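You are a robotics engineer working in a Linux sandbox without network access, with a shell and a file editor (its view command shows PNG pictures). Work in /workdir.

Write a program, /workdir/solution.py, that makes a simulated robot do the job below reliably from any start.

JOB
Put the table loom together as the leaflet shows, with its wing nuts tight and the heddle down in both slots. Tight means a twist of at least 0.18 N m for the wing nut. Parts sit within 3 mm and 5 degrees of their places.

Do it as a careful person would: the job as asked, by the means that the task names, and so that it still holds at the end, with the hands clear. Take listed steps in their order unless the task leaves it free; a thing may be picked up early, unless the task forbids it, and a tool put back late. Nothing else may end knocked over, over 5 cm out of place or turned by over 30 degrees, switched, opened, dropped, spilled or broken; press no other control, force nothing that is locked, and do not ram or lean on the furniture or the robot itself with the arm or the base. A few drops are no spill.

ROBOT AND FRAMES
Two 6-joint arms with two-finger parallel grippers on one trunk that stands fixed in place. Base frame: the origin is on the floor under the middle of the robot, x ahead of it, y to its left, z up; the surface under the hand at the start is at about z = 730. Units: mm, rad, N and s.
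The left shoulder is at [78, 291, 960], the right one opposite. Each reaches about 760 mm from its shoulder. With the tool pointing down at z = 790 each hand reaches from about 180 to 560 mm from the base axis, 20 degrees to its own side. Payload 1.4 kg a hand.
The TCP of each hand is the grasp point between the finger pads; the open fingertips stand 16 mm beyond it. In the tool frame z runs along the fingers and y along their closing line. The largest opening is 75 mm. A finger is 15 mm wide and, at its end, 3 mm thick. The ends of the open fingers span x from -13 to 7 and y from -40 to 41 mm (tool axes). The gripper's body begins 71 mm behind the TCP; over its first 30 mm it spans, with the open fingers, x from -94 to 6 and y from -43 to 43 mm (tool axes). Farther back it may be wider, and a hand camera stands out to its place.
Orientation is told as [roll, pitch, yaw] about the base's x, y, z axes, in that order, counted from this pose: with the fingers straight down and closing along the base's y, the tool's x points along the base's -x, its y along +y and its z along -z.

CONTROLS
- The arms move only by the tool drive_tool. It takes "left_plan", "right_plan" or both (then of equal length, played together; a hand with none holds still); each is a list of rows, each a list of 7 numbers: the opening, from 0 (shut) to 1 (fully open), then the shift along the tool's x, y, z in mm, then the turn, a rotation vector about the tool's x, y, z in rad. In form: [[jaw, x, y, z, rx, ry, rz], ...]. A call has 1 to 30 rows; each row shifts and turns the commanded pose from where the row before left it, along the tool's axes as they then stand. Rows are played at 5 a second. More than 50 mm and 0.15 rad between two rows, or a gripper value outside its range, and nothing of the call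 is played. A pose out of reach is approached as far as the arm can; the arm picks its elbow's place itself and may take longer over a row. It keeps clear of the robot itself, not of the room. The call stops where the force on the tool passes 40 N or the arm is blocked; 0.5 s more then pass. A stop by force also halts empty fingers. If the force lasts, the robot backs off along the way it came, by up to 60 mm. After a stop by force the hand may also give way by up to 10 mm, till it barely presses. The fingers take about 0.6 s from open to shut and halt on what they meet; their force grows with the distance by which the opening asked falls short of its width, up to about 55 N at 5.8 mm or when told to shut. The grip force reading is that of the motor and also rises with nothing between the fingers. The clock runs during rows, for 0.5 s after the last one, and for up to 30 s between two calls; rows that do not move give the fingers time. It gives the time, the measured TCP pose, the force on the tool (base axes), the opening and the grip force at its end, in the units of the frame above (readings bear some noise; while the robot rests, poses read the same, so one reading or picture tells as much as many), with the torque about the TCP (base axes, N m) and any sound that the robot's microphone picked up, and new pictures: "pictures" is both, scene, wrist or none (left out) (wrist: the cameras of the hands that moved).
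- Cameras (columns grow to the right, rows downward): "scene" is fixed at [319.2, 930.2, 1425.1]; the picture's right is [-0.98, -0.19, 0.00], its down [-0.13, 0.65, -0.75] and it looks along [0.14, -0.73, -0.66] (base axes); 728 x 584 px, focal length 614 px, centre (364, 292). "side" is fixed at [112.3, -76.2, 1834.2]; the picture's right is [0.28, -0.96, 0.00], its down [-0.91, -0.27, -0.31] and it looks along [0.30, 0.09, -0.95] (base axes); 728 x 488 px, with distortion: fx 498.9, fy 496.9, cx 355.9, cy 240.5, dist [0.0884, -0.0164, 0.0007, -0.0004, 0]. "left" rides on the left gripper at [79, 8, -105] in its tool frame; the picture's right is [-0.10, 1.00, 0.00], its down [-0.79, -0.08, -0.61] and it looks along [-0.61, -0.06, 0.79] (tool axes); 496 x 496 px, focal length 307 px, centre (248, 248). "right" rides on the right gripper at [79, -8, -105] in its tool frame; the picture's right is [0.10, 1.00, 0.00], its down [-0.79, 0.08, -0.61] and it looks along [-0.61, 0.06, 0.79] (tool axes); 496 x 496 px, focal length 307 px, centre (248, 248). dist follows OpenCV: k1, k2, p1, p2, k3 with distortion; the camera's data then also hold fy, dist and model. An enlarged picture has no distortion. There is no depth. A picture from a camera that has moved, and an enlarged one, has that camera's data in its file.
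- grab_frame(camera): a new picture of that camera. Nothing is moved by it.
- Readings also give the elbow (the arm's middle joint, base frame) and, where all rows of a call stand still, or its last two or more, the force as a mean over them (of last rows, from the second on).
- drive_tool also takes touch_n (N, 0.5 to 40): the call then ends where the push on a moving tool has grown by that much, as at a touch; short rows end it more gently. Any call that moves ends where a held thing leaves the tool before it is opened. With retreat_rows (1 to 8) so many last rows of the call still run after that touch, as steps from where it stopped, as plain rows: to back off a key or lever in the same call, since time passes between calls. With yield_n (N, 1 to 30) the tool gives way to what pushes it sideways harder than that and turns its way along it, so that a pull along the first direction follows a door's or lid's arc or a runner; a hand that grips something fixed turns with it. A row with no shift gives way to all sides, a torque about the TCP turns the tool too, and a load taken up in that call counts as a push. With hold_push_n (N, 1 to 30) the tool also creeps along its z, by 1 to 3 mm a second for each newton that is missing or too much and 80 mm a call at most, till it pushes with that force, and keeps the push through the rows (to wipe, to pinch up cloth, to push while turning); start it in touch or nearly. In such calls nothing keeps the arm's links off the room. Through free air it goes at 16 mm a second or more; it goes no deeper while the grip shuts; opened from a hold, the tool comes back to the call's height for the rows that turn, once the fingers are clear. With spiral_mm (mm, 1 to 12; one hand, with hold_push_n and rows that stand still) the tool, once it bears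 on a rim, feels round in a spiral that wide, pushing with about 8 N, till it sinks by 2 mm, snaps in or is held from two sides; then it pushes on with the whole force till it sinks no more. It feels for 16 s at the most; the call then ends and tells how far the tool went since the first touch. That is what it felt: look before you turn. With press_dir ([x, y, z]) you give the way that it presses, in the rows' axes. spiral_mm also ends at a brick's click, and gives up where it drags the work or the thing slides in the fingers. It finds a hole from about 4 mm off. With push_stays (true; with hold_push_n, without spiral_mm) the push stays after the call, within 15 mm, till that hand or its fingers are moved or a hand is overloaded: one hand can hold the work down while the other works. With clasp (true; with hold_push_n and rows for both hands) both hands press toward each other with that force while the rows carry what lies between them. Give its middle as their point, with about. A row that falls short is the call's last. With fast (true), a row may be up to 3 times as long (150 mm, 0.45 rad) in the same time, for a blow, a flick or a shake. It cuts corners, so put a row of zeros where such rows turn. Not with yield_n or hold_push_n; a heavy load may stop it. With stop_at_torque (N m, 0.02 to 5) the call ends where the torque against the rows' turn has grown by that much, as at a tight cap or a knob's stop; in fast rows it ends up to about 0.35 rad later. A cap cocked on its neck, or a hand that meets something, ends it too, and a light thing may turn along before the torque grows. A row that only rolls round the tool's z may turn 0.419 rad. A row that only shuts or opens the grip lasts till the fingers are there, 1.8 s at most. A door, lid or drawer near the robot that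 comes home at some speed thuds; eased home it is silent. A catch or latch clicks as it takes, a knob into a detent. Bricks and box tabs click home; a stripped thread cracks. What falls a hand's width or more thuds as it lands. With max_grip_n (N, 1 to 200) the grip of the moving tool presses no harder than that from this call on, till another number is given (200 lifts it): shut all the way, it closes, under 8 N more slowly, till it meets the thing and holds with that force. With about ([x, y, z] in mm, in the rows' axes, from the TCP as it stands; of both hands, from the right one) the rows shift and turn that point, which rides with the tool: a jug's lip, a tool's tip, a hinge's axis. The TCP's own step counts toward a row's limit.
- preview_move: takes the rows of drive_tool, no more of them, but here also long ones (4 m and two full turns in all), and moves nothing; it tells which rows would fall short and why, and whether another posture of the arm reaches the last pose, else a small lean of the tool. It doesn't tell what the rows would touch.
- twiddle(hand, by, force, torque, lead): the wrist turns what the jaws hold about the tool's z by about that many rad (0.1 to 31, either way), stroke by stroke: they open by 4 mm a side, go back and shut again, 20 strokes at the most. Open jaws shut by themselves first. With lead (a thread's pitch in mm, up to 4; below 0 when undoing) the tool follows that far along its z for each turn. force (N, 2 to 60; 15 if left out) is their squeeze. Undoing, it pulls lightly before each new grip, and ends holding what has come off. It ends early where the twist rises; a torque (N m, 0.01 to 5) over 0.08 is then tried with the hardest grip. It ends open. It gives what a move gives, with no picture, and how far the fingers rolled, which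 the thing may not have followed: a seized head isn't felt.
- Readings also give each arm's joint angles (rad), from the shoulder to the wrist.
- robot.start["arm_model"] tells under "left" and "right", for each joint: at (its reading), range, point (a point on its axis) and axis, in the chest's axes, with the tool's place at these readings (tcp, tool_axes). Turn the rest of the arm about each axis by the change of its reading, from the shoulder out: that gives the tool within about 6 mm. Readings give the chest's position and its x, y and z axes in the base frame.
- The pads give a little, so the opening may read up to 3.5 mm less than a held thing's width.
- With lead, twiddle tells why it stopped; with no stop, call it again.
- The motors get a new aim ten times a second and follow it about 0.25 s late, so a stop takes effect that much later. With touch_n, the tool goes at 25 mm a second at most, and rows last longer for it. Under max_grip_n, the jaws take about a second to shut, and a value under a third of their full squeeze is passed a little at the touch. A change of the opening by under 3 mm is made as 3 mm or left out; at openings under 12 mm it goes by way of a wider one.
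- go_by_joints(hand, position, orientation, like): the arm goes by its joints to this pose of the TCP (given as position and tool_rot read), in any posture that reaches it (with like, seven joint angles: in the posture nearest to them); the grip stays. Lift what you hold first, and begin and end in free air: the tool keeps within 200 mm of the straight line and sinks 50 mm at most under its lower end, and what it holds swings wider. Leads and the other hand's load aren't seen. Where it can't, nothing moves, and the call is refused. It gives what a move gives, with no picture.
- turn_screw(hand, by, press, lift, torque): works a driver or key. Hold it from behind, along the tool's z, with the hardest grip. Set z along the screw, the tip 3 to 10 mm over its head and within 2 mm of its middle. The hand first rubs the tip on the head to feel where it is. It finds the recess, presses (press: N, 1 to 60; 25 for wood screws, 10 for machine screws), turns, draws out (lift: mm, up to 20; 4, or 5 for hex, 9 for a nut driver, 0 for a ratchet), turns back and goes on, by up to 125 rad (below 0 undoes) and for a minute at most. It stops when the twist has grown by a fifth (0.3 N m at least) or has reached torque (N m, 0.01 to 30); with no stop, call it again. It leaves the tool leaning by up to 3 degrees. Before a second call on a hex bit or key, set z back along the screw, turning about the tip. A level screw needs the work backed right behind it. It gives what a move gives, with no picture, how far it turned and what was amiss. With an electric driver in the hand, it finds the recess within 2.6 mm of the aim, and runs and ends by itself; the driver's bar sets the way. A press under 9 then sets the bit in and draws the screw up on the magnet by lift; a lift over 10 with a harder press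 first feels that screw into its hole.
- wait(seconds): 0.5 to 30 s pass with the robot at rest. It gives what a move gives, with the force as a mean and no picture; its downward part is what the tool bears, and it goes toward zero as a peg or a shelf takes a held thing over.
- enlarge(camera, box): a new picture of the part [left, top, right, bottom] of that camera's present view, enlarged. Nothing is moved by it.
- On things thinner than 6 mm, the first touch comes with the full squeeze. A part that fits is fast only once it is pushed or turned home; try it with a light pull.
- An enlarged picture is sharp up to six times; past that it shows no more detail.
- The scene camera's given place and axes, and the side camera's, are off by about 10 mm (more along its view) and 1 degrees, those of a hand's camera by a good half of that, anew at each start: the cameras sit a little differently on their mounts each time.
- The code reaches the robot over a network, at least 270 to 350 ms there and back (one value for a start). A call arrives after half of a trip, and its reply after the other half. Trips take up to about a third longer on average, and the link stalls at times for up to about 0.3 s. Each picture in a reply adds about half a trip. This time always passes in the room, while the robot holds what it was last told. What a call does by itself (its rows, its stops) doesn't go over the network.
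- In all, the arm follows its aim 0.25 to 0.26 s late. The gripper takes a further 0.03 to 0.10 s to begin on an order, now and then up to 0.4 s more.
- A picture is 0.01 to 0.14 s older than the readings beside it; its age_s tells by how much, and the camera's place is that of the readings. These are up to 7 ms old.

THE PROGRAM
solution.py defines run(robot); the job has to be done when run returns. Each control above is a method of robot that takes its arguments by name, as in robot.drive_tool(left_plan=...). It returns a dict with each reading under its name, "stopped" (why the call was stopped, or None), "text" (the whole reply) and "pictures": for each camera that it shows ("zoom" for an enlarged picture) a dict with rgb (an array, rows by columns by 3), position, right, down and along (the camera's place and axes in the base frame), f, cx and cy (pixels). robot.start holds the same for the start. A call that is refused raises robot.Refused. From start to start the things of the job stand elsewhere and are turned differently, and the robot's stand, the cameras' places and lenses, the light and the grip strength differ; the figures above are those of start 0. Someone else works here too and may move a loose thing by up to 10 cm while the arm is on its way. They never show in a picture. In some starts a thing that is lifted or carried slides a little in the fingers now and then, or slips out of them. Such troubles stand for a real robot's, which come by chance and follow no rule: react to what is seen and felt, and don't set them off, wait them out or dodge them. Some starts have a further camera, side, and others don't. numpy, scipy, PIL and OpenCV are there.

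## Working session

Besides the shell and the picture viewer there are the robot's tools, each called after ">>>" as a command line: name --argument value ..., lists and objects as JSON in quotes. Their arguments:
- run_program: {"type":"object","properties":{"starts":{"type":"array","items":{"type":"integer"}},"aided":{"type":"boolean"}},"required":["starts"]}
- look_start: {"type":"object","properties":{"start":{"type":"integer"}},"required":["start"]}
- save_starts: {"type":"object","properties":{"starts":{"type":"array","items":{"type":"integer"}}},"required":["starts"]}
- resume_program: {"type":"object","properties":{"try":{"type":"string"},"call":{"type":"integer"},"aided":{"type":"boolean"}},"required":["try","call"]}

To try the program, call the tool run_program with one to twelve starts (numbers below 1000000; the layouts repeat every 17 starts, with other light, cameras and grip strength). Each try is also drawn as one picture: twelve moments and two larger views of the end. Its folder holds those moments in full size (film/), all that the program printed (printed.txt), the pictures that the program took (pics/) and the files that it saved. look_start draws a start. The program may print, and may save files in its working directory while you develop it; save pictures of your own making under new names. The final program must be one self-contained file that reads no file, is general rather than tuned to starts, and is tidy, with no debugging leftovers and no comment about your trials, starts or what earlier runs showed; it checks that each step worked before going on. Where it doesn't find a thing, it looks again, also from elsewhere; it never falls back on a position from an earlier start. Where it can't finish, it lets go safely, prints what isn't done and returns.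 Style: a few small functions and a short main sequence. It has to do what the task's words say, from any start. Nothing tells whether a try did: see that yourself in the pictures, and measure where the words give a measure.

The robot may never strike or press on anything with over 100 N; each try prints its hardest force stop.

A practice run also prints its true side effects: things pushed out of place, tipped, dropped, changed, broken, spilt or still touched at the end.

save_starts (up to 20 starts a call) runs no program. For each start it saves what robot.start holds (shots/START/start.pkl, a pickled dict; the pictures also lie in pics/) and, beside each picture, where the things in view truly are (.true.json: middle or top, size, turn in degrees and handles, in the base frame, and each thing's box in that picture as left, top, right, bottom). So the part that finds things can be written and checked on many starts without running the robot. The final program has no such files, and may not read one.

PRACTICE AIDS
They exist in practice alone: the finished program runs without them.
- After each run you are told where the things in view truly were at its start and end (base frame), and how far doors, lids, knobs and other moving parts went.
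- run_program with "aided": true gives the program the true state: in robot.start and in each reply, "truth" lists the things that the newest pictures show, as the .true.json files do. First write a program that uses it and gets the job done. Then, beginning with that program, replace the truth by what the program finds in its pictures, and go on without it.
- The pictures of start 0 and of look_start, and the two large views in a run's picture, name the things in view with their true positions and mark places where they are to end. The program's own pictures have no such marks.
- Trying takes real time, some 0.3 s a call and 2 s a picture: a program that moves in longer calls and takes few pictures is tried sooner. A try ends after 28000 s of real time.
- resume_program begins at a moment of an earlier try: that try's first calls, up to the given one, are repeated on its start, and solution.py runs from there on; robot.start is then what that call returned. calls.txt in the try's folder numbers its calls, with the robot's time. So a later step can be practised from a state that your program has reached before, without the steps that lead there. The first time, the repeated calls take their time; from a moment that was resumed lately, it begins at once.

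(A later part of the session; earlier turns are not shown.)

View /workdir/start0/pics/000_scene.png

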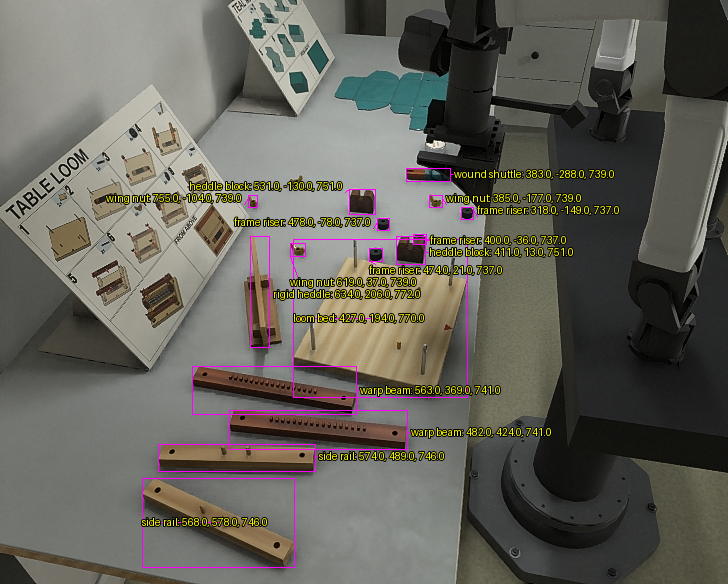

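```bash
cd /workdir; grep -v -e TEXT -e ' show ' -e '^  show' runs/030_start0/notes.txt | cut -c1-170 | grep -v '^   bed' | sed -n '1,260p'
```

```text
bed [427.91 196.72] -96.28 17
found beam [564. 370.] 0.69
found beam [483. 426.] 0.67
found rail [574. 490.] 0.62
found rail [570. 579.] 0.6
spare rail [620. 211.] 0.32
found shuttle [ 377. -294.] 0.53
found block [410.  15.] 0.47
found block [ 531. -131.] 0.37
found riser [400. -34.] 0.56
found riser [475.  24.] 0.52
found riser [476. -76.] 0.42
found riser [ 318. -147.] 0.4
found nut [ 690. -202.] 0.33
found nut [620.  39.] 0.29
found nut [ 385. -175.] 0.29
spare nut [ 753. -103.] 0.24
found heddle [633. 208.] 0.56
spare heddle [247. 496.] 0.29
spare heddle [508. 566.] 0.28
spare heddle [ 243. -423.] 0.27
PLAN nut left [620.  39.] [360. 520. 730.] 1.12 -1.27 call 51 t 3973.55
inspect nut [ 1.87 -5.46  0.14] 28.94 0.71 0.53
inspect nut [0.66 1.37 1.31] 0.14 0.68 0.53
at grasp [ 1.56  3.94 -0.94] [ 0.91  2.59 -2.25]
inspect nut [ 1.33  2.54 -0.11] 0.01 0.7 0.52
at grasp [ 0.12  0.68 -0.48] [-0.49  0.22 -2.17]
gripped 13.3 14.66
lifted 13.3
   held 0.53 [-0.35 -1.   -0.42 -2.58  0.31  0.7 ] 13.3
down [10.11 -6.41  1.81 -1.43 -2.21  0.29] F [-1.0, -2.3, 4.2]
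inspect nut [ 2.91  1.46 -1.6 ] -0.38 0.69 0.51
TRUE ['nut[370, 523, 739] -112/0']
PLAN shuttle right [ 377. -294.] [389. 201. 748.] 0.9 -0.57 call 73 t 4005.9
inspect shuttle [ 2.38  4.74 -0.13] -0.39 0.56 0
inspect shuttle [ 5.19  1.95 -2.94] -0.25 0.69 0
at grasp [ 4.82  0.78 -2.97] [-0.39 -1.29 -0.05]
inspect shuttle [-0.2   0.16 -0.24] 0.05 0.7 0
at grasp [ 0.74  0.25 -2.93] [ 0.6  -0.91 -2.75]
inspect shuttle [ 0.04 -0.3  -0.02] -0.04 0.69 0
at grasp [-0.41  0.23 -2.86] [-0.06 -0.42 -5.06]
inspect shuttle [-0.11 -0.05 -0.11] -0.0 0.69 0
at grasp [-0.7   0.04 -2.76] [-0.58 -0.43 -7.15]
gripped 27.6 28.0
lifted 27.6
   held 0.52 [ 1.89 -0.08  0.48 -0.93  1.64 -0.71] 27.6
   held 0.51 [ 2.28 -0.18 -0.27 -0.86  1.81 -0.6 ] 27.6
stroke shuttle 0 [ 2.84  3.06 -1.38 -0.06 -0.63 -0.23] [-1.58 -0.6 ] F [-1.8, -2.6, 5.1]
   held 0.5 [ 2.46 -0.15 -0.28 -0.76  1.82 -0.51] 27.6
stroke shuttle 1 [ 1.97  0.35 -4.96 -0.26 -1.07  0.42] [-6.2  -3.92] F [-0.1, 0.2, 1.9]
   held 0.48 [ 2.3  -0.11 -0.15 -0.88  1.89 -0.39] 27.6
stroke shuttle 2 [ 0.42  0.19 -4.01 -0.26 -1.17 -0.12] [-5.21 -2.87] F [-0.9, -0.4, 2.2]
   held 0.47 [ 2.3  -0.15 -0.41 -0.76  2.03 -0.37] 27.6
stroke shuttle 3 [-1.84  0.68 -1.16 -0.16 -0.62  0.22] [-1.53 -0.51] F [-2.5, -1.5, 5.5]
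   held 0.43 [ 2.28 -0.06 -0.46 -0.71  1.91 -0.47] 27.4
stroke shuttle 4 [  0.4    0.25 -11.47   0.13  -0.73  -0.31] [-12.26 -10.47] F [0.9, 0.6, 0.6]
home 0 [ 0.43  0.34  4.14  0.03 -0.84 -0.26] F [0.9, 0.6, 0.6] None
home 1 [ 2.17  0.03  0.05  0.02 -0.42 -0.06] F [-4.3, -6.1, 0.3] None
misfit shuttle 0.68 [ 1.29 -0.67 -0.75  0.19 -0.16 -0.08]
TRUE ['shuttle[388, 199, 759] -96/0']
PLAN riser left [400. -34.] [353. 314. 748.] 0.0 -1.5 call 106 t 4062.5
inspect riser [ 1.2  -3.87  0.03] -1.97 0.77 0.36
inspect riser [-0.01  0.09  0.07] -3.69 0.64 0.29
at grasp [ 0.77  1.65 -2.73] [ 0.79  1.56 -2.8 ]
inspect riser [1.16 0.96 0.06] -6.9 0.68 0.29
at grasp [-0.61  0.48 -2.55] [-1.14  0.77 -4.85]
inspect riser [-0.04 -0.14  0.06] -1.84 0.66 0.31
at grasp [-0.9   0.06 -2.47] [-1.65  1.06 -6.86]
inspect riser [-1.57 -1.42  0.06] -1.68 0.65 0.29
at grasp [-0.64 -0.33 -2.44] [-0.54  2.11 -7.5 ]
gripped 22.3 24.0
lifted 22.3
   held 0.65 [ 0.84 -0.28 -0.22 -0.12 -0.34  0.  ] 22.3
   held 0.67 [ 0.87 -0.27 -0.26 -0.2  -0.35  0.  ] 22.3
stroke riser 0 [ 2.91  5.58 -1.42  0.23 -0.03 -0.09] [-1.38 -1.38] F [1.6, 0.2, 10.4]
   held 0.68 [ 0.87 -0.27 -0.25 -0.22 -0.38  0.  ] 22.3
stroke riser 1 [ 1.17  0.5  -1.6   0.29 -0.22  0.03] [-1.61 -1.61] F [1.4, 1.4, 10.9]
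   held 0.66 [ 0.88 -0.25 -0.27 -0.2  -0.4   0.  ] 22.3
stroke riser 2 [-0.07 -0.26 -1.45  0.18 -0.06 -0.01] [-1.43 -1.43] F [0.9, 0.6, 11.3]
   held 0.67 [ 0.97 -0.25 -0.27 -0.18 -0.4   0.  ] 22.3
stroke riser 3 [ 1.44 -0.76 -1.65  0.17 -0.31 -0.09] [-1.66 -1.66] F [0.9, 0.5, 12.2]
   held 0.67 [ 0.89 -0.27 -0.27 -0.26 -0.43 -0.  ] 22.3
stroke riser 4 [ 1.07 -0.21 -1.42  0.19 -0.29 -0.33] [-1.41 -1.41] F [1.9, -1.5, 11.2]
   held 0.66 [ 0.89 -0.17 -0.28 -0.2  -0.42  0.  ] 22.3
stroke riser 5 [-0.23 -0.44 -1.57  0.17 -0.09 -0.13] [-1.57 -1.57] F [0.0, -0.3, 11.4]
   held 0.66 [ 0.78 -0.3  -0.24 -0.38 -0.49 -0.  ] 22.3
stroke riser 6 [ 1.24 -0.47 -1.46  0.18  0.    0.24] [-1.5 -1.5] F [-0.7, 0.5, 11.0]
   held 0.67 [ 0.88 -0.24 -0.29 -0.12 -0.4  -0.  ] 22.1
stroke riser 7 [ 1.06  0.78 -1.77  0.13 -0.15  0.12] [-1.72 -1.72] F [1.4, -0.4, 12.3]
   held 0.67 [ 0.99 -0.26 -0.28 -0.17 -0.51 -0.  ] 22.1
stroke riser 8 [ 0.28 -1.22 -1.55  0.22 -0.33  0.53] [-1.56 -1.56] F [0.8, 0.8, 11.4]
   held 0.65 [ 0.95 -0.21 -0.28 -0.05 -0.43 -0.  ] 22.1
stroke riser 9 [  2.43  -0.59 -13.75   0.1   -0.02  -0.49] [-13.75 -13.75] F [-0.2, 0.5, 1.3]
home 0 [ 2.45 -0.57 48.63 -0.03  0.07 -0.49] F [-0.2, 0.5, 1.3] None
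HALT stopped in row 7 (left hand): the force on the tool changed by as much as was asked; the commanded pose now lies on the row's line, as far along as the tool got []
home 1 [ 2.71 -0.98 48.26 -0.09  0.08 -0.49] F [0.9, 0.1, 0.8] stopped in row 7 (left hand): the force on the tool changed by as much as was asked; the commanded pose now
home 2 [ 3.36 -0.53  2.38 -0.71 -0.1  -0.2 ] F [0.2, -0.1, 9.9] None
misfit riser 0.69 [ 2.15 -0.48  1.36  0.19 -0.29 -0.06]
TRUE ['riser[353, 308, 757] 107/0']
PLAN riser right [476. -76.] [329. 103. 748.] 0.0 -1.42 call 169 t 4155.69
inspect riser [-0.06 -1.74 -0.03] 6.54 0.73 0.35
inspect riser [ 0.72 -2.06 -0.06] -5.36 0.63 0.34
at grasp [ 3.65 -0.48  2.01] [2.91 1.57 2.05]
inspect riser [-0.08 -0.5  -0.04] 4.53 0.64 0.33
at grasp [-3.29 -1.48 -2.14] [-0.89  0.27 -0.48]
inspect riser [-0.82  2.28 -0.06] -0.97 0.68 0.34
at grasp [-0.99  0.83 -1.26] [-0.43 -0.99 -1.27]
gripped 23.0 24.0
lifted 23.0
   held 0.66 [-4.03  0.19  1.85  0.21  1.32 -0.02] 23.0
   held 0.64 [-3.97  0.16  1.67  0.1   1.39 -0.02] 23.0
stroke riser 0 [-3.25  9.01 -1.28  0.84  0.4   0.47] [-1.11 -1.11] F [0.8, 2.8, 4.9]
   held 0.63 [-3.99  0.19  1.81  0.19  1.27 -0.02] 23.0
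stroke riser 1 [ 1.66  1.11 -1.21  1.    0.39 -0.68] [-1.35 -1.35] F [2.2, 2.3, 6.6]
   held 0.64 [-3.95  0.16  1.77  0.03  1.34 -0.02] 23.0
stroke riser 2 [ 1.69  0.09 -1.28  1.19  0.49  0.31] [-1.24 -1.24] F [2.7, 2.0, 6.0]
   held 0.62 [-4.    0.15  1.82  0.16  1.24 -0.02] 23.0
stroke riser 3 [  0.91  -0.01 -11.21   0.65   0.43  -0.27] [-11.25 -11.25] F [0.7, -0.2, 0.8]
home 0 [ 0.98 -0.06 50.85  0.52  0.33 -0.28] F [0.7, -0.2, 0.8] None
home 1 [-1.36  0.45  1.46 -0.09  0.26 -0.14] F [-1.1, -2.4, 4.7] None
misfit riser 0.61 [ 0.1   0.68  0.33 -0.26  0.15  0.04]
TRUE ['riser[332, 99, 757] 111/0']
PLAN riser left [ 318. -147.] [519. 296. 748.] 0.0 -1.21 call 208 t 4208.34
inspect riser [-2.24 -3.46  0.03] 1.34 0.65 0.25
inspect riser [-1.22 -0.92  0.03] -2.11 0.56 0.18
at grasp [-1.99  0.31 -5.25] [-0.76  1.23 -5.28]
inspect riser [0.68 0.73 0.04] -3.27 0.56 0.24
at grasp [ 0.85  0.6  -5.1 ] [-0.43  0.86 -9.37]
inspect riser [1.91 0.86 0.05] -3.81 0.59 0.19
at grasp [ 0.26  0.92 -4.9 ] [-2.12  0.94 -9.95]
inspect riser [ 0.17 -0.28  0.03] -0.09 0.59 0.2
at grasp [ 0.91 -2.58 -5.22] [ -1.04  -1.38 -10.25]
gripped 22.3 24.0
lifted 22.3
   held 0.61 [ 2.9  -0.14 -0.47 -0.09 -0.79 -0.  ] 22.3
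   held 0.63 [ 3.06 -0.24 -0.47 -0.21 -0.82 -0.04] 22.3
stroke riser 0 [-0.59  7.45  0.61  0.05  0.06  0.47] [0.61 0.61] F [3.0, 0.9, 5.8]
   held 0.64 [ 3.   -0.21 -0.41 -0.14 -0.78 -0.05] 22.3
stroke riser 1 [ 0.67 -0.23  0.38 -0.19 -0.01  0.05] [0.31 0.31] F [3.5, 0.0, 6.7]
   held 0.63 [ 2.95 -0.21 -0.36 -0.06 -0.74 -0.05] 22.3
stroke riser 2 [-1.34  0.37 -9.71  0.06  0.11 -0.  ] [-9.75 -9.75] F [0.8, 0.1, -0.2]
home 0 [-1.3   0.36 50.63 -0.02  0.15 -0.  ] F [0.8, 0.1, -0.2] None
home 1 [-0.4  -0.65  2.06 -0.29  0.18  0.09] F [-0.2, 0.6, 3.2] None
misfit riser 0.65 [-0.85 -0.34  2.15  0.15 -0.5  -0.01]
TRUE ['riser[523, 289, 757] -2/0']
PLAN riser left [475.  24.] [503.  84. 748.] 0.0 -1.08 call 249 t 4266.85
inspect riser [ 0.81 -4.38  0.03] -2.36 0.73 0.31
inspect riser [-0.16 -0.86  0.05] 1.15 0.68 0.27
at grasp [-0.88  0.79 -2.52] [-0.71  1.65 -2.58]
inspect riser [0.41 0.35 0.04] 0.44 0.67 0.28
at grasp [ 0.15  0.15 -2.47] [-0.83  1.12 -4.57]
inspect riser [1.05 2.   0.05] 2.68 0.74 0.31
at grasp [-1.17  1.18 -2.06] [-3.    0.34 -6.18]
inspect riser [0.09 0.29 0.05] 2.91 0.7 0.37
at grasp [ 0.59 -0.4  -1.65] [-2.05 -0.19 -6.71]
gripped 22.5 24.0
lifted 22.5
   held 0.62 [ 1.1  -0.25 -0.48 -0.22 -0.36 -0.  ] 22.3
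   held 0.61 [ 1.19 -0.23 -0.41 -0.17 -0.46 -0.  ] 22.3
stroke riser 0 [-0.54  7.56  0.29  0.42  0.04 -0.07] [0.22 0.22] F [2.4, -1.7, 4.7]
   held 0.64 [ 1.14 -0.26 -0.32 -0.26 -0.43 -0.  ] 22.3
stroke riser 1 [-0.9  -1.38 -9.5   0.46  0.01  0.07] [-9.59 -9.59] F [0.7, -0.4, 1.0]
home 0 [-0.86 -1.37 51.19  0.55  0.03  0.07] F [0.7, -0.4, 1.0] None
home 1 [-0.41 -0.68  1.94  0.28  0.22  0.14] F [-0.1, 0.0, 4.0] None
misfit riser 0.59 [-0.43 -0.01  1.78  0.1  -0.08 -0.02]
TRUE ['riser[500, 81, 757] 70/0']
PLAN rail left [574. 490.] [417.  89. 762.] 0.75 -0.61 call 284 t 4312.39
inspect rail [ 0.66  1.65 -0.01] 0.47 0.75 0
inspect rail [ 0.92  0.   -0.17] 0.08 0.68 0
at grasp [ 1.45  0.82 -5.1 ] [ 0.52  0.83 -4.93]
inspect rail [ 0.18 -0.33 -0.15] -0.03 0.7 0
at grasp [-1.34 -1.11 -3.61] [-1.1  -0.13 -7.4 ]
inspect rail [ 0.69 -1.64 -0.15] -0.2 0.72 0
at grasp [ 0.05 -0.47 -2.55] [-1.42  1.15 -7.4 ]
inspect rail [ 0.13 -0.32 -0.12] -0.14 0.73 0
at grasp [ 0.97 -0.08 -1.63] [-0.45  1.13 -6.51]
gripped 23.2 24.0
lifted 23.2
   held 0.72 [-0.23 -0.15  2.28 -0.7  -0.19  0.06] 23.2
   held 0.67 [-0.45 -0.39  3.33 -0.11 -0.72 -0.25] 23.2
stroke rail 0 [ 1.71  5.95 -2.62  0.19 -0.13 -0.27] [-4.38 -2.48] F [-1.2, -0.7, 5.0]
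   held 0.66 [-0.44 -0.37  3.21 -0.09 -0.69 -0.25] 23.2
stroke rail 1 [ 2.13 -4.54 -3.22 -0.37 -0.65  0.14] [-4.02 -2.21] F [0.1, -0.3, 6.0]
   held 0.65 [-0.44 -0.38  3.24 -0.13 -0.74 -0.24] 23.2
stroke rail 2 [-1.53  0.74 -3.01 -0.19 -0.58 -0.28] [-3.93 -2.13] F [-0.8, -1.3, 5.3]
   held 0.65 [-0.44 -0.38  3.22 -0.13 -0.79 -0.25] 23.2
stroke rail 3 [ 0.32  0.16 -3.2  -0.29 -0.58  0.15] [-4.08 -2.24] F [1.3, 0.0, 7.4]
   held 0.66 [-0.45 -0.37  3.21 -0.13 -0.83 -0.26] 23.2
stroke rail 4 [ 0.15  2.39 -3.04 -0.16 -0.6  -0.21] [-3.95 -2.09] F [-1.3, -0.7, 6.6]
   held 0.65 [-0.44 -0.37  3.19 -0.14 -0.78 -0.25] 23.2
stroke rail 5 [-0.4  -0.45 -3.08 -0.2  -0.69 -0.09] [-4.02 -2.15] F [1.5, -0.6, 7.2]
   held 0.65 [-0.44 -0.37  3.19 -0.16 -0.79 -0.24] 23.2
stroke rail 6 [ 0.87  0.73 -3.18 -0.13 -0.62  0.14] [-4.08 -2.27] F [-0.4, -0.5, 7.1]
   held 0.65 [-0.45 -0.37  3.18 -0.13 -0.8  -0.25] 23.2
stroke rail 7 [ 0.41  1.14 -3.21 -0.1  -0.61  0.16] [-4.09 -2.28] F [0.6, -0.4, 7.7]
   held 0.67 [-0.39 -0.34  3.05 -0.17 -0.69 -0.19] 23.2
stroke rail 8 [ -3.22  -3.   -13.33  -0.14  -0.43   0.43] [-13.71 -12.8 ] F [-0.7, -1.0, 1.3]
home 0 [-3.35 -2.96 35.84 -0.08 -0.31  0.38] F [-0.7, -1.0, 1.3] None
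home 1 [-0.91 -1.56  1.74 -0.16 -0.12  0.26] F [-3.5, -0.3, 4.4] None
misfit rail 0.72 [-1.72  0.69 -0.77 -0.22 -0.15 -0.27]
TRUE ['rail[416, 90, 780] -96/0']
PLAN rail left [570. 579.] [443. 300. 762.] 1.2 -0.28 call 325 t 4385.67
inspect rail [-1.02  2.68 -0.01] 0.12 0.75 0
inspect rail [ 2.63 -1.24 -1.17] -0.09 0.59 0
at grasp [ 1.75 -1.31 -2.81] [-0.89 -0.1  -1.65]
inspect rail [ 1.21 -2.14 -0.25] -0.13 0.62 0
at grasp [ 0.86  0.39 -2.96] [-1.07  2.42 -4.03]
inspect rail [ 0.15  0.08 -0.35] -0.04 0.61 0
at grasp [ 0.64  0.93 -3.03] [-0.5   2.76 -6.17]
inspect rail [-0.67  1.69  0.3 ] 0.21 0.61 0
at grasp [-0.03  0.31 -2.83] [ 0.05  1.27 -8.14]
gripped 23.2 24.0
lifted 23.2
   held 0.5 [ 3.59 -0.07  0.6  -0.49  0.69 -0.18] 23.2
   held 0.51 [ 3.   -0.08  0.38 -0.93  0.99 -0.08] 23.2
stroke rail 0 [ 5.58  4.2  -3.72  0.24 -1.2   0.02] [-4.59 -1.97] F [-2.0, -0.8, 7.9]
   held 0.28 [ 2.09 -0.44 -1.95 -0.52  1.79  0.13] 23.2
stroke rail 1 [ 4.14  1.02 -6.78 -0.04 -1.67 -0.14] [-5.86 -3.35] F [-1.0, -0.2, 6.1]
   held 0.34 [ 1.69 -0.18  0.44 -0.1   3.78 -0.75] 23.2
stroke rail 2 [  0.84  -0.83 -10.39   0.06  -2.24   0.04] [-12.95 -12.25] F [1.5, 0.8, 1.6]
home 0 [ 2.07 -0.7  36.37 -0.8  -0.25  0.5 ] F [1.5, 0.8, 1.6] None
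HALT stopped in row 11 (left hand): the force on the tool changed by as much as was asked; the commanded pose now lies on the row's line, as far along as the tool got []
home 1 [ 4.3  -0.93  2.09 -0.26 -0.82  0.58] F [-1.4, 0.0, 1.3] stopped in row 11 (left hand): the force on the tool changed by as much as was asked; the commanded pose n
HALT stopped in row 5 (left hand): the force on the tool changed by as much as was asked; the commanded pose now lies on the row's line, as far along as the tool got []
home 2 [ 4.15  0.4   2.17 -0.29 -0.42  0.35] F [-1.7, -0.7, 0.8] stopped in row 5 (left hand): the force on the tool changed by as much as was asked; the commanded pose n
HALT stopped in row 5 (left hand): the force on the tool changed by as much as was asked; the commanded pose now lies on the row's line, as far along as the tool got []
home 3 [ 4.47 -0.09  2.32 -0.1  -1.61  0.19] F [-1.0, 0.6, 0.7] stopped in row 5 (left hand): the force on the tool changed by as much as was asked; the commanded pose no
HALT stopped in row 5 (left hand): the force on the tool changed by as much as was asked; the commanded pose now lies on the row's line, as far along as the tool got []
home 4 [ 4.07 -0.3   2.09  1.04 -0.14  0.21] F [-0.6, 0.4, 1.8] stopped in row 5 (left hand): the force on the tool changed by as much as was asked; the commanded pose no
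misfit rail 0.66 [ 1.7  -0.22 -2.64  0.22 -0.2  -0.14]
TRUE ['rail[438, 299, 780] -96/0']
PLAN beam left [483. 426.] [342. 204. 782.] 0.0 -1.44 call 359 t 4448.82
inspect beam [-0.56  2.05 -0.  ] 0.35 0.88 0
inspect beam [ 0.44 -0.52  0.01] 0.1 0.77 0
at grasp [ 0.52 -1.09 -0.77] [ 0.08 -0.5  -0.78]
gripped 25.3 26.0
lifted 25.3
   held 0.65 [-0.88 -0.18 -0.23  0.14  0.7   0.57] 25.3
   held 0.51 [-1.27 -0.41  0.58  0.16  1.69  0.59] 25.3
stroke beam 0 [ 0.05  7.   -2.13 -0.27  0.21 -0.33] [-1.4  -5.74] F [-1.1, -1.0, 10.4]
   held 0.55 [-1.29 -0.31  0.05  0.73  1.55  0.48] 25.3
stroke beam 1 [  0.03  -1.02 -14.77  -0.38   0.13  -0.45] [-14.18 -14.12] F [-0.4, -0.1, 0.7]
home 0 [ 0.08 -1.02 14.25 -0.95 -0.01 -0.34] F [-0.4, -0.1, 0.7] None
home 1 [-0.17 -0.83 -1.16 -0.58  0.27 -0.24] F [-0.6, -0.7, 8.2] None
misfit beam 0.75 [ 0.35  0.28 -1.19  0.26  0.01  0.05]
TRUE ['beam[342, 204, 793] -96/0']
PLAN beam left [564. 370.] [513. 187. 782.] 0.22 -1.21 call 379 t 4486.2
inspect beam [1.   1.2  0.02] 0.47 0.88 0
inspect beam [ 0.22 -0.58 -0.02] -0.07 0.76 0
at grasp [ 0.34 -0.76 -0.35] [ 0.12 -0.23 -0.34]
gripped 25.3 26.0
lifted 25.3
   held 0.69 [-0.41 -0.19  0.53 -0.74 -0.48  0.28] 25.3
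   held 0.68 [-0.38 -0.24  0.8  -0.88 -0.65  0.35] 25.3
stroke beam 0 [ 1.56  9.25  0.44  0.49 -0.31 -0.21] [-0.57  1.15] F [2.4, -0.1, 4.7]
   held 0.63 [-0.39 -0.22  0.71 -1.11 -0.88  0.34] 25.3
stroke beam 1 [  0.57  -0.99 -10.86   0.22  -0.39   0.05] [-11.72  -9.51] F [0.3, 0.0, -0.1]
home 0 [ 0.64 -0.88 15.23  0.45 -0.62  0.09] F [0.3, 0.0, -0.1] None
home 1 [ 0.29 -0.36  4.14 -0.19 -0.24  0.4 ] F [-7.1, 2.6, 1.1] None
home 2 [ 0.47 -0.55  0.48 -0.76 -0.18  0.43] F [0.6, 0.9, 2.4] None
```

```bash
cd /workdir; grep -v -e TEXT -e ' show ' -e '^  show' runs/030_start0/notes.txt | cut -c1-170 | grep -v '^   bed' | sed -n '261,460p'
```

```text
misfit beam 0.8 [ 0.41 -0.3  -1.47 -1.68 -0.75  0.14]
TRUE ['beam[511, 185, 793] -96/0']
PLAN nut right [ 385. -175.] [334. 101. 804.] 0.0 -1.42 call 401 t 4531.63
inspect nut [-3.47  0.42 -0.03] 1.14 0.59 0.4
inspect nut [-0.55  1.56 -0.01] -0.7 0.52 0.36
at grasp [-1.11  0.8   0.4 ] [-0.59 -0.77  0.4 ]
gripped 13.1 14.66
lifted 13.1
   held 0.48 [-0.29  0.63  1.57  0.83  0.33  1.44] 13.1
   held 0.53 [-1.86  0.91  4.15  1.47 -0.84  0.27] 13.1
stroke nut 0 [-0.18  6.33 -0.18  0.01 -0.36  0.29] [-2.71 -2.71] F [2.8, 3.1, 7.8]
   held 0.46 [-1.54  0.77  3.76  1.31 -0.82  0.34] 13.1
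stroke nut 1 [ 3.13 -0.01 -2.36  0.04 -0.39 -0.23] [-1.97 -1.97] F [0.2, -1.1, 5.4]
   held 0.45 [-1.92  0.91  4.27  1.44 -0.04  0.59] 13.1
stroke nut 2 [ 2.03  1.31 -2.23  0.   -0.26 -0.06] [-2.75 -2.75] F [2.7, 2.0, 8.0]
   held 0.53 [-1.7   0.53  3.75 -0.12  0.56  0.8 ] 13.1
stroke nut 3 [ 0.95  0.36 -7.98  0.15 -0.31 -0.35] [-7.48 -7.48] F [2.0, 2.7, 5.2]
TRUE ['riser[332, 99, 757] 111/0', 'nut[332, 98, 813] -52/0']
TIGHTEN left 0 0.0 0.3 call 431
nut 0.53 5.08 -52.12
nut 0.61 5.26 -51.94
 turn 69.89 [-1.88 -0.72  1.95] T 0.04 19.1 t 4615.82 call 440
nut 0.63 5.75 85.24
 turn 27.06 [-0.34  2.34 -0.03] T 0.06 18.9 t 4633.27 call 443
nut 0.58 5.24 89.24
 turn 31.05 [-0.66  2.27 -0.98] T 0.05 19.1 t 4650.37 call 446
nut 0.59 4.59 90.29
 turn 32.1 [-0.54  2.41 -0.75] T 0.09 19.3 t 4663.25 call 449
nut 0.58 4.13 91.83
 turn 33.65 [-0.02  2.58 -0.26] T 0.03 19.1 t 4680.7 call 452
nut 0.55 3.63 89.96
 turn 31.77 [-0.33  2.79 -0.65] T 0.06 19.1 t 4695.86 call 455
nut 0.57 3.44 90.91
 turn 32.73 [ 0.01  3.01 -0.5 ] T 0.08 19.3 t 4708.4 call 458
nut 0.54 2.92 91.55
 turn 33.37 [-0.03  2.88 -0.26] T 0.05 18.9 t 4721.64 call 461
nut 0.56 2.38 90.0
 turn 31.81 [-0.09  3.25 -0.61] T 0.05 19.1 t 4734.98 call 464
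nut 0.54 1.59 90.95
 turn 32.77 [-0.63  2.55 -0.56] T 0.06 19.3 t 4749.33 call 467
nut 0.54 1.28 91.53
 turn 33.34 [-0.12  2.64 -0.92] T 0.05 18.6 t 4763.65 call 470
nut 0.55 0.51 90.98
 turn 32.8 [-0.16  2.53 -0.23] T 0.04 19.1 t 4776.96 call 473
nut 0.57 0.01 89.8
HALT stopped in row 3 (left hand): the held thing left the tool; the commanded pose is now the measured one []
  step 192.53 0.18 19.3 3.2
 turn 31.61 [-0.28  1.92  1.38] T 0.18 19.3 t 4834.42 call 497
nut 0.56 -0.33 87.61
  step 18.34 0.38 17.7 51.6
  step 27.5 0.51 17.7 51.6
  step 36.67 0.56 17.5 50.8
 turn 29.43 [-0.27 -2.77 -0.43] T 0.56 17.5 t 4845.22 call 504
HALT None ["left hand out of reach, approached as far as the arm can: row 1 (row 1: the arm can't take that pose from this posture; short by 0.0 mm and 0.07 rad)"]
nut 0.61 -0.78 -113.27
RAKE nut left 387.2 [ 0.58  0.42 -0.7 ] call 507
inspect nut [-0.96 -2.29  0.  ] -0.87 0.73 0.59
inspect nut [ 1.51 -1.14  0.  ] -0.02 0.72 0.58
on top [-11.89  -0.12   0.33] F [-0.5, -0.7, 3.8]
drawn [-0.71  7.71 -0.64] F [0.5, 1.2, 2.5]
drawn [10.76 15.72 -1.08] F [1.4, 1.6, 2.9]
drawn [23.01 24.92 -1.35] F [1.6, 1.7, 3.8]
drawn [32.46 31.24 -2.  ] F [3.0, 2.4, 3.7]
inspect nut [-6.43  4.    0.  ] -0.21 0.74 0.59
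RAKE nut left 337.78 [ 0.58  0.42 -0.7 ] call 527
inspect nut [-0.83  0.64 -0.  ] 0.4 0.75 0.6
inspect nut [0.37 0.1  0.01] -0.01 0.73 0.6
on top [-10.77  -3.08  -0.08] F [-0.2, -0.2, 4.7]
drawn [-2.22  4.25 -0.12] F [1.2, 1.2, 3.7]
drawn [-2.22  4.35 -0.02] F [1.3, 0.8, 4.1]
drawn [-2.12  4.45 -0.02] F [1.2, 1.7, 3.3]
drawn [-2.12  4.65 -0.03] F [1.3, 2.0, 4.0]
inspect nut [-7.94  1.63 -0.01] -2.29 0.54 0.54
RAKE nut left 331.09 [ 0.58  0.42 -0.7 ] call 546
inspect nut [-0.41 -0.66 -0.02] 0.26 0.62 0.55
inspect nut [ 1.74 -0.86 -0.01] -0.3 0.67 0.56
on top [-21.08 -11.93   2.53] F [-2.4, -1.4, 6.5]
drawn [-9.56 -4.01  3.08] F [1.4, 0.9, 2.9]
drawn [-3.18  1.64  1.84] F [1.3, 2.1, 2.8]
drawn [-3.08  1.74  1.84] F [1.0, 1.0, 2.8]
drawn [-3.08  1.84  1.84] F [1.5, 1.4, 3.2]
inspect nut [-1.14  4.99  0.  ] -75.6 0.23 0.17
TROUBLE the nut is not where it was call 565 bed[427, 194, 770] -96/0; riser[501, 80, 757] 70/0; riser[523, 290, 757] -2/0; riser[332, 99, 757] 111/0; riser[353, 307, 757
HALT None ['left hand out of reach, approached as far as the arm can: row 7 (row 7: joint 4 at its end (1 is at the shoulder); short by 9.0 mm and 0.0 rad)']
TROUBLE the arm was stopped on its way call 573 bed[427, 194, 770] -96/0; riser[501, 80, 757] 70/0; riser[523, 290, 757] -2/0; riser[332, 99, 757] 111/0; riser[353, 307, 
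HALT None ['left hand out of reach, approached as far as the arm can: row 1 (row 1: joint 4 at its end (1 is at the shoulder); short by 4.0 mm and 0.017 rad)']
found block [409.  16.] 0.47
found block [ 532. -130.] 0.36
found nut [321. 492.] 0.44
found nut [ 680. -208.] 0.28
spare nut [ 755. -103.] 0.24
found heddle [631. 209.] 0.55
spare heddle [ 238. -427.] 0.35
spare heddle [239. 502.] 0.33
spare heddle [241. 241.] 0.23
spare heddle [243. 371.] 0.22
PLAN nut left [321. 492.] [354. 310. 804.] 0.0 -1.5 call 604 t 4936.65
inspect nut [ 0.13 -1.62 -0.02] -2.43 0.58 0.52
inspect nut [ 0.67 -0.56 -0.04] 0.21 0.57 0.49
at grasp [ 1.07  0.49 -0.58] [ 0.4   1.05 -0.54]
gripped 13.6 14.66
lifted 13.6
   held 0.57 [-2.2  -1.04  1.01 -2.41 -1.97  0.02] 13.6
   held 0.56 [-2.28 -1.09  1.04 -2.72 -1.8  -0.08] 13.6
stroke nut 0 [-0.05  6.94 -2.41  0.55 -0.28 -0.24] [-2.45 -2.45] F [0.6, -0.5, 8.3]
   held 0.54 [-0.87 -0.88 -0.93 -2.7  -0.42 -0.03] 13.3
stroke nut 1 [ 1.58 -1.19 -8.48  0.33 -0.4   0.3 ] [-6.51 -6.51] F [-1.6, 0.4, 5.9]
TRUE ['riser[353, 307, 757] 107/0', 'nut[353, 307, 813] 174/0']
TIGHTEN left 0 0.0 0.3 call 627
nut 0.48 5.07 -6.23
nut 0.54 5.18 -6.69
 turn 77.13 [-1.17 -1.27  0.57] T 0.04 19.1 t 4976.43 call 633
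nut 0.57 4.95 125.24
 turn 29.04 [-1.45  1.47  0.52] T 0.04 19.3 t 4985.5 call 636
nut 0.57 4.41 128.78
 turn 32.59 [-1.19  0.4   0.09] T 0.07 19.1 t 4993.42 call 639
nut 0.56 3.96 126.95
 turn 30.75 [-1.31  1.2  -0.31] T 0.04 19.1 t 5000.83 call 642
nut 0.56 3.68 128.64
 turn 32.44 [ 0.37  1.04 -0.45] T 0.07 18.4 t 5008.25 call 645
nut 0.43 2.93 -74.59
 turn 9.23 [-1.21  0.34 -0.43] T 0.07 18.6 t 5015.02 call 648
nut 0.53 2.63 -53.9
 turn 29.91 [-1.02  0.41 -0.69] T 0.05 18.9 t 5022.72 call 651
nut 0.57 2.27 -53.55
 turn 30.27 [-1.34  1.17 -0.11] T 0.05 19.1 t 5030.45 call 654
nut 0.54 1.76 -51.43
 turn 32.39 [-0.86  0.38 -0.88] T 0.05 19.3 t 5039.24 call 657
nut 0.55 1.28 -52.29
 turn 31.53 [-1.18  0.36 -0.57] T 0.07 19.3 t 5050.22 call 660
nut 0.48 0.67 -51.84
 turn 31.98 [-1.33  1.01  0.65] T 0.14 18.6 t 5060.4 call 663
nut 0.48 0.24 -52.4
 turn 31.41 [-1.62  2.02 -0.05] T 0.05 19.1 t 5110.05 call 687
nut 0.5 -0.35 -52.53
  step 165.02 0.2 19.8 6.5
  step 174.19 0.24 19.8 6.5
  step 183.36 0.21 20.0 8.2
  step 192.53 0.21 20.7 16.0
 turn 31.29 [-2.95  4.73 -0.48] T 0.21 20.7 t 5168.24 call 711
nut 0.52 -0.79 -34.83
  step 181.45 0.23 20.2 7.6
  step 190.62 0.23 20.0 8.0
 turn 48.98 [-2.2   3.38 -0.89] T 0.23 20.0 t 5182.38 call 724
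nut 0.49 -0.64 -40.42
 turn 43.39 [-1.76  1.6  -0.61] T 0.08 19.1 t 5193.44 call 736
nut 0.5 -0.76 -46.81
  step 9.17 0.32 18.4 13.0
  step 18.34 0.24 20.0 7.8
  step 27.5 0.23 20.5 11.5
  step 36.67 0.23 20.9 17.6
  step 45.84 0.19 21.4 19.6
  step 55.01 0.18 21.2 18.7
HALT stopped in row 3 (left hand): the held thing left the tool; the commanded pose is now the measured one []
 turn 37.01 [-21.05   5.75  -2.64] T 0.06 17.7 t 5241.75 call 760
nut 0.45 -0.58 -50.73
HALT stopped in row 3 (left hand): the held thing left the tool; the commanded pose is now the measured one []
  step 18.34 0.29 17.9 52.4
  step 27.5 0.49 17.9 52.3
  step 36.67 0.65 17.9 52.6
 turn 33.08 [ 1.66 -3.69 -0.11] T 0.65 17.9 t 5263.14 call 767
HALT None ["left hand out of reach, approached as far as the arm can: row 1 (row 1: the arm can't take that pose from this posture; short by 0.0 mm and 0.087 rad)"]
nut 0.51 -1.19 107.5
PLAN nut right [ 680. -208.] [320.  20. 730.] 1.32 -0.68 call 770 t 5270.81
inspect nut [  9.95  11.15 -11.57] -1.37 0.53 0.53
inspect nut [-0.29  1.77  1.88] -0.16 0.56 0.45
at grasp [-1.28  1.15 -2.3 ] [-0.98 -0.64 -4.21]
inspect nut [ 0.89  2.13 -0.18] 1.6 0.54 0.45
at grasp [ 1.53  1.94 -1.17] [-0.34 -0.56 -4.38]
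inspect nut [-1.36 -2.25  0.32] -2.28 0.57 0.47
at grasp [-1.93 -1.14 -0.74] [-0.75  0.35 -5.25]
inspect nut [ 1.28  1.01 -0.37] 0.9 0.6 0.52
at grasp [ 2.29  0.34 -0.89] [ 0.2  -0.41 -5.55]
gripped 12.7 14.66
lifted 12.7
   held 0.51 [ 2.1   0.2  -0.72 -0.51  1.41  0.59] 12.7
down [ 7.57  1.99  1.02 -0.01 -1.78  0.4 ] F [-1.7, -2.0, 4.9]
inspect nut [4.36 1.91 0.17] 0.25 0.69 0.6
TRUE []
PLAN nut left [328.  29.] [520. 291. 804.] 0.0 -1.45 call 800 t 5301.03
inspect nut [ 0.09 -7.63 -0.01] 1.15 0.6 0.49
inspect nut [-0.25 -0.01  0.03] 0.78 0.57 0.47
at grasp [ 0.28  1.43 -1.56] [ 0.54  1.42 -1.59]
gripped 13.3 14.66
lifted 13.3
   held 0.52 [ 1.62 -0.29  0.72 -0.13 -0.46 -0.74] 13.3
   held 0.56 [ 1.58 -0.32  0.82 -0.22 -0.64 -0.75] 13.3
stroke nut 0 [-0.    6.91  0.64  0.28 -0.21  0.26] [0.54 0.54] F [0.1, 0.6, 6.9]
   held 0.51 [ 1.83 -0.42  0.71 -0.5  -1.06 -0.69] 13.3
stroke nut 1 [ 0.28 -0.1  -5.36  0.06 -0.14 -0.01] [-5.24 -5.24] F [3.6, 0.8, 6.2]
TRUE ['riser[520, 292, 757] -1/0']
TIGHTEN left 0 0.0 0.2 call 826
nut 0.54 4.84 61.83
nut 0.59 4.82 62.1
 turn -31.25 [-1.59  2.52  2.52] T 0.04 18.9 t 5349.2 call 831
nut 0.64 5.1 123.76
 turn 30.41 [-1.68  2.88 -2.04] T 0.03 19.3 t 5362.4 call 834
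nut 0.65 4.71 126.6
 turn 33.25 [-1.67  2.71 -3.6 ] T 0.08 19.1 t 5372.98 call 837
nut 0.61 4.23 125.99
```

```bash
cd /workdir; grep -v -e TEXT -e ' show ' -e '^  show' runs/030_start0/notes.txt | cut -c1-200 | grep -v '^   bed' | sed -n '461,560p'; cat runs/030_start0/printed.txt | tail -20
```

```text
 turn 32.64 [-1.97  3.19 -3.05] T 0.07 19.3 t 5385.76 call 840
nut 0.61 3.63 127.86
 turn 34.51 [-2.4   2.95 -4.25] T 0.12 19.1 t 5395.47 call 843
nut 0.57 2.99 127.38
 turn 34.03 [-1.81  2.91 -3.76] T 0.06 18.9 t 5403.9 call 846
nut 0.58 2.72 126.34
 turn 32.99 [-2.18  3.03 -4.77] T 0.08 19.1 t 5411.93 call 849
nut 0.58 2.06 127.91
 turn 34.56 [-0.95  1.11 -0.74] T 0.14 19.1 t 5422.09 call 852
nut 0.53 1.63 123.98
 turn 30.63 [-0.14 -0.58  1.9 ] T 0.08 19.1 t 5435.58 call 855
nut 0.52 1.18 120.28
 turn 26.93 [-1.42  2.05 -0.59] T 0.07 19.1 t 5448.34 call 858
nut 0.51 0.69 123.82
 turn 30.47 [-2.12  3.36 -3.93] T 0.1 19.3 t 5460.8 call 861
nut 0.52 -0.02 130.83
 turn 37.48 [-1.79  3.92 -2.24] T 0.1 19.3 t 5547.02 call 885
nut 0.53 -0.33 126.65
  step 110.02 0.19 19.3 3.4
  step 119.18 0.24 19.6 4.8
  step 128.35 0.2 20.0 6.8
  step 137.52 0.19 20.5 15.2
  step 146.69 0.19 20.9 18.7
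  step 155.86 0.2 21.2 19.6
HALT stopped in row 3 (left hand): the held thing left the tool; the commanded pose is now the measured one []
 turn 33.3 [-2.23 12.63 -2.28] T 0.04 17.7 t 5611.65 call 909
nut 0.55 -0.32 -161.68
  step 125.44 0.17 20.0 6.9
  step 134.6 0.26 20.7 10.4
  step 143.77 0.23 21.2 16.4
  step 152.94 0.26 21.6 22.0
  step 162.11 0.18 21.6 22.7
  step 171.28 0.18 21.4 20.9
HALT stopped in row 3 (left hand): the held thing left the tool; the commanded pose is now the measured one []
 turn -75.01 [-1.15 11.09  1.8 ] T 0.09 17.7 t 5639.98 call 928
nut 0.53 -0.36 -167.8
  step 122.39 0.17 19.3 4.7
  step 131.56 0.2 20.0 7.3
  step 140.73 0.31 20.7 15.3
  step 149.89 0.24 21.4 19.0
  step 159.06 0.19 21.6 27.5
HALT stopped in row 3 (left hand): the held thing left the tool; the commanded pose is now the measured one []
 turn -81.13 [-0.97 10.54  2.61] T 0.08 19.8 t 5666.96 call 946
nut 0.56 -0.44 -171.9
  step 126.49 0.16 19.6 4.8
  step 135.66 0.2 20.0 7.2
  step 144.83 0.31 20.9 15.1
  step 154.0 0.26 21.4 21.3
  step 163.16 0.25 21.6 23.1
HALT stopped in row 3 (left hand): the held thing left the tool; the commanded pose is now the measured one []
 turn -85.24 [-0.13 10.65  2.41] T 0.1 17.5 t 5694.47 call 964
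nut 0.54 -0.36 -172.82
  step 136.59 0.27 19.8 9.9
  step 145.75 0.31 20.5 14.9
  step 154.92 0.27 21.2 17.8
  step 164.09 0.27 21.6 27.3
  step 173.26 0.24 21.6 28.3
HALT stopped in row 3 (left hand): the held thing left the tool; the commanded pose is now the measured one []
 turn -86.16 [ 0.35 10.09  2.76] T 0.07 18.2 t 5719.64 call 982
nut 0.55 -0.61 -178.87
  step 142.63 0.18 19.8 5.5
  step 151.8 0.28 20.7 16.6
  step 160.97 0.31 21.4 20.0
  step 170.14 0.26 21.6 28.0
HALT stopped in row 3 (left hand): the held thing left the tool; the commanded pose is now the measured one []
 turn 87.8 [0. 0. 0.] T -0.01 19.6 t 5743.45 call 999
nut 0.55 -0.43 178.82
  step 135.8 0.18 19.6 5.4
  step 144.97 0.22 20.0 8.0
  step 154.14 0.28 20.9 16.8
  step 163.31 0.26 21.4 20.3
  step 172.48 0.24 21.6 27.7
  step 181.64 0.24 21.4 25.6
HALT stopped in row 3 (left hand): the held thing left the tool; the commanded pose is now the measured one []
 turn 85.47 [0. 0. 0.] T 0.06 16.8 t 5765.89 call 1016
nut 0.59 -0.44 178.42
  step 145.37 0.2 20.0 6.9
  step 154.54 0.22 20.9 15.7
  step 163.7 0.26 21.4 22.4
  step 172.87 0.22 21.6 23.8
  step 182.04 0.16 21.4 21.8
HALT stopped in row 3 (left hand): the held thing left the tool; the commanded pose is now the measured one []
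 turn 85.07 [0. 0. 0.] T -0.04 17.5 t 5790.29 call 1033
nut 0.55 -0.52 177.75
  step 146.04 0.41 18.2 52.1
  step 155.21 0.61 18.2 52.5
 turn 84.4 [-2.75  2.63  1.3 ] T 0.61 18.2 t 5809.99 call 1046
HALT None ["left hand out of reach, approached as far as the arm can: row 1 (row 1: the arm can't take that pose from this posture; short by 0.0 mm and 0.105 rad)"]
nut 0.56 -0.06 165.4
TROUBLE a nut is not found call 1049 bed[425, 199, 770] -94/0; riser[502, 87, 757] 72/0; riser[518, 297, 757] 0/0; riser[333, 101, 757] 113/0; riser[348, 310, 757] 109/0; rail[418, 94, 780] -94/0; rai
found block [409.  15.] 0.47
found block [ 531. -131.] 0.39
found nut [ 752. -105.] 0.26
found heddle [632. 209.] 0.57
spare heddle [244. 491.] 0.31
spare heddle [ 240. -428.] 0.27
spare heddle [246. 357.] 0.21
spare heddle [245. 228.] 0.2
RAKE nut right 719.07 [ 0.69  0.19 -0.7 ] call 1081
inspect nut [-3.57  3.62 -0.03] -2.17 0.53 0.25
[ WARN:0@111.606] global loadsave.cpp:1063 imwrite_ Unsupported depth image for selected encoder is fallbacked to CV_8U.
Looking again: the nut is not where it was.
Looking again: the arm was stopped on its way.
Looking again: a nut is not found.
Looking again: the nut is not where it was.
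```

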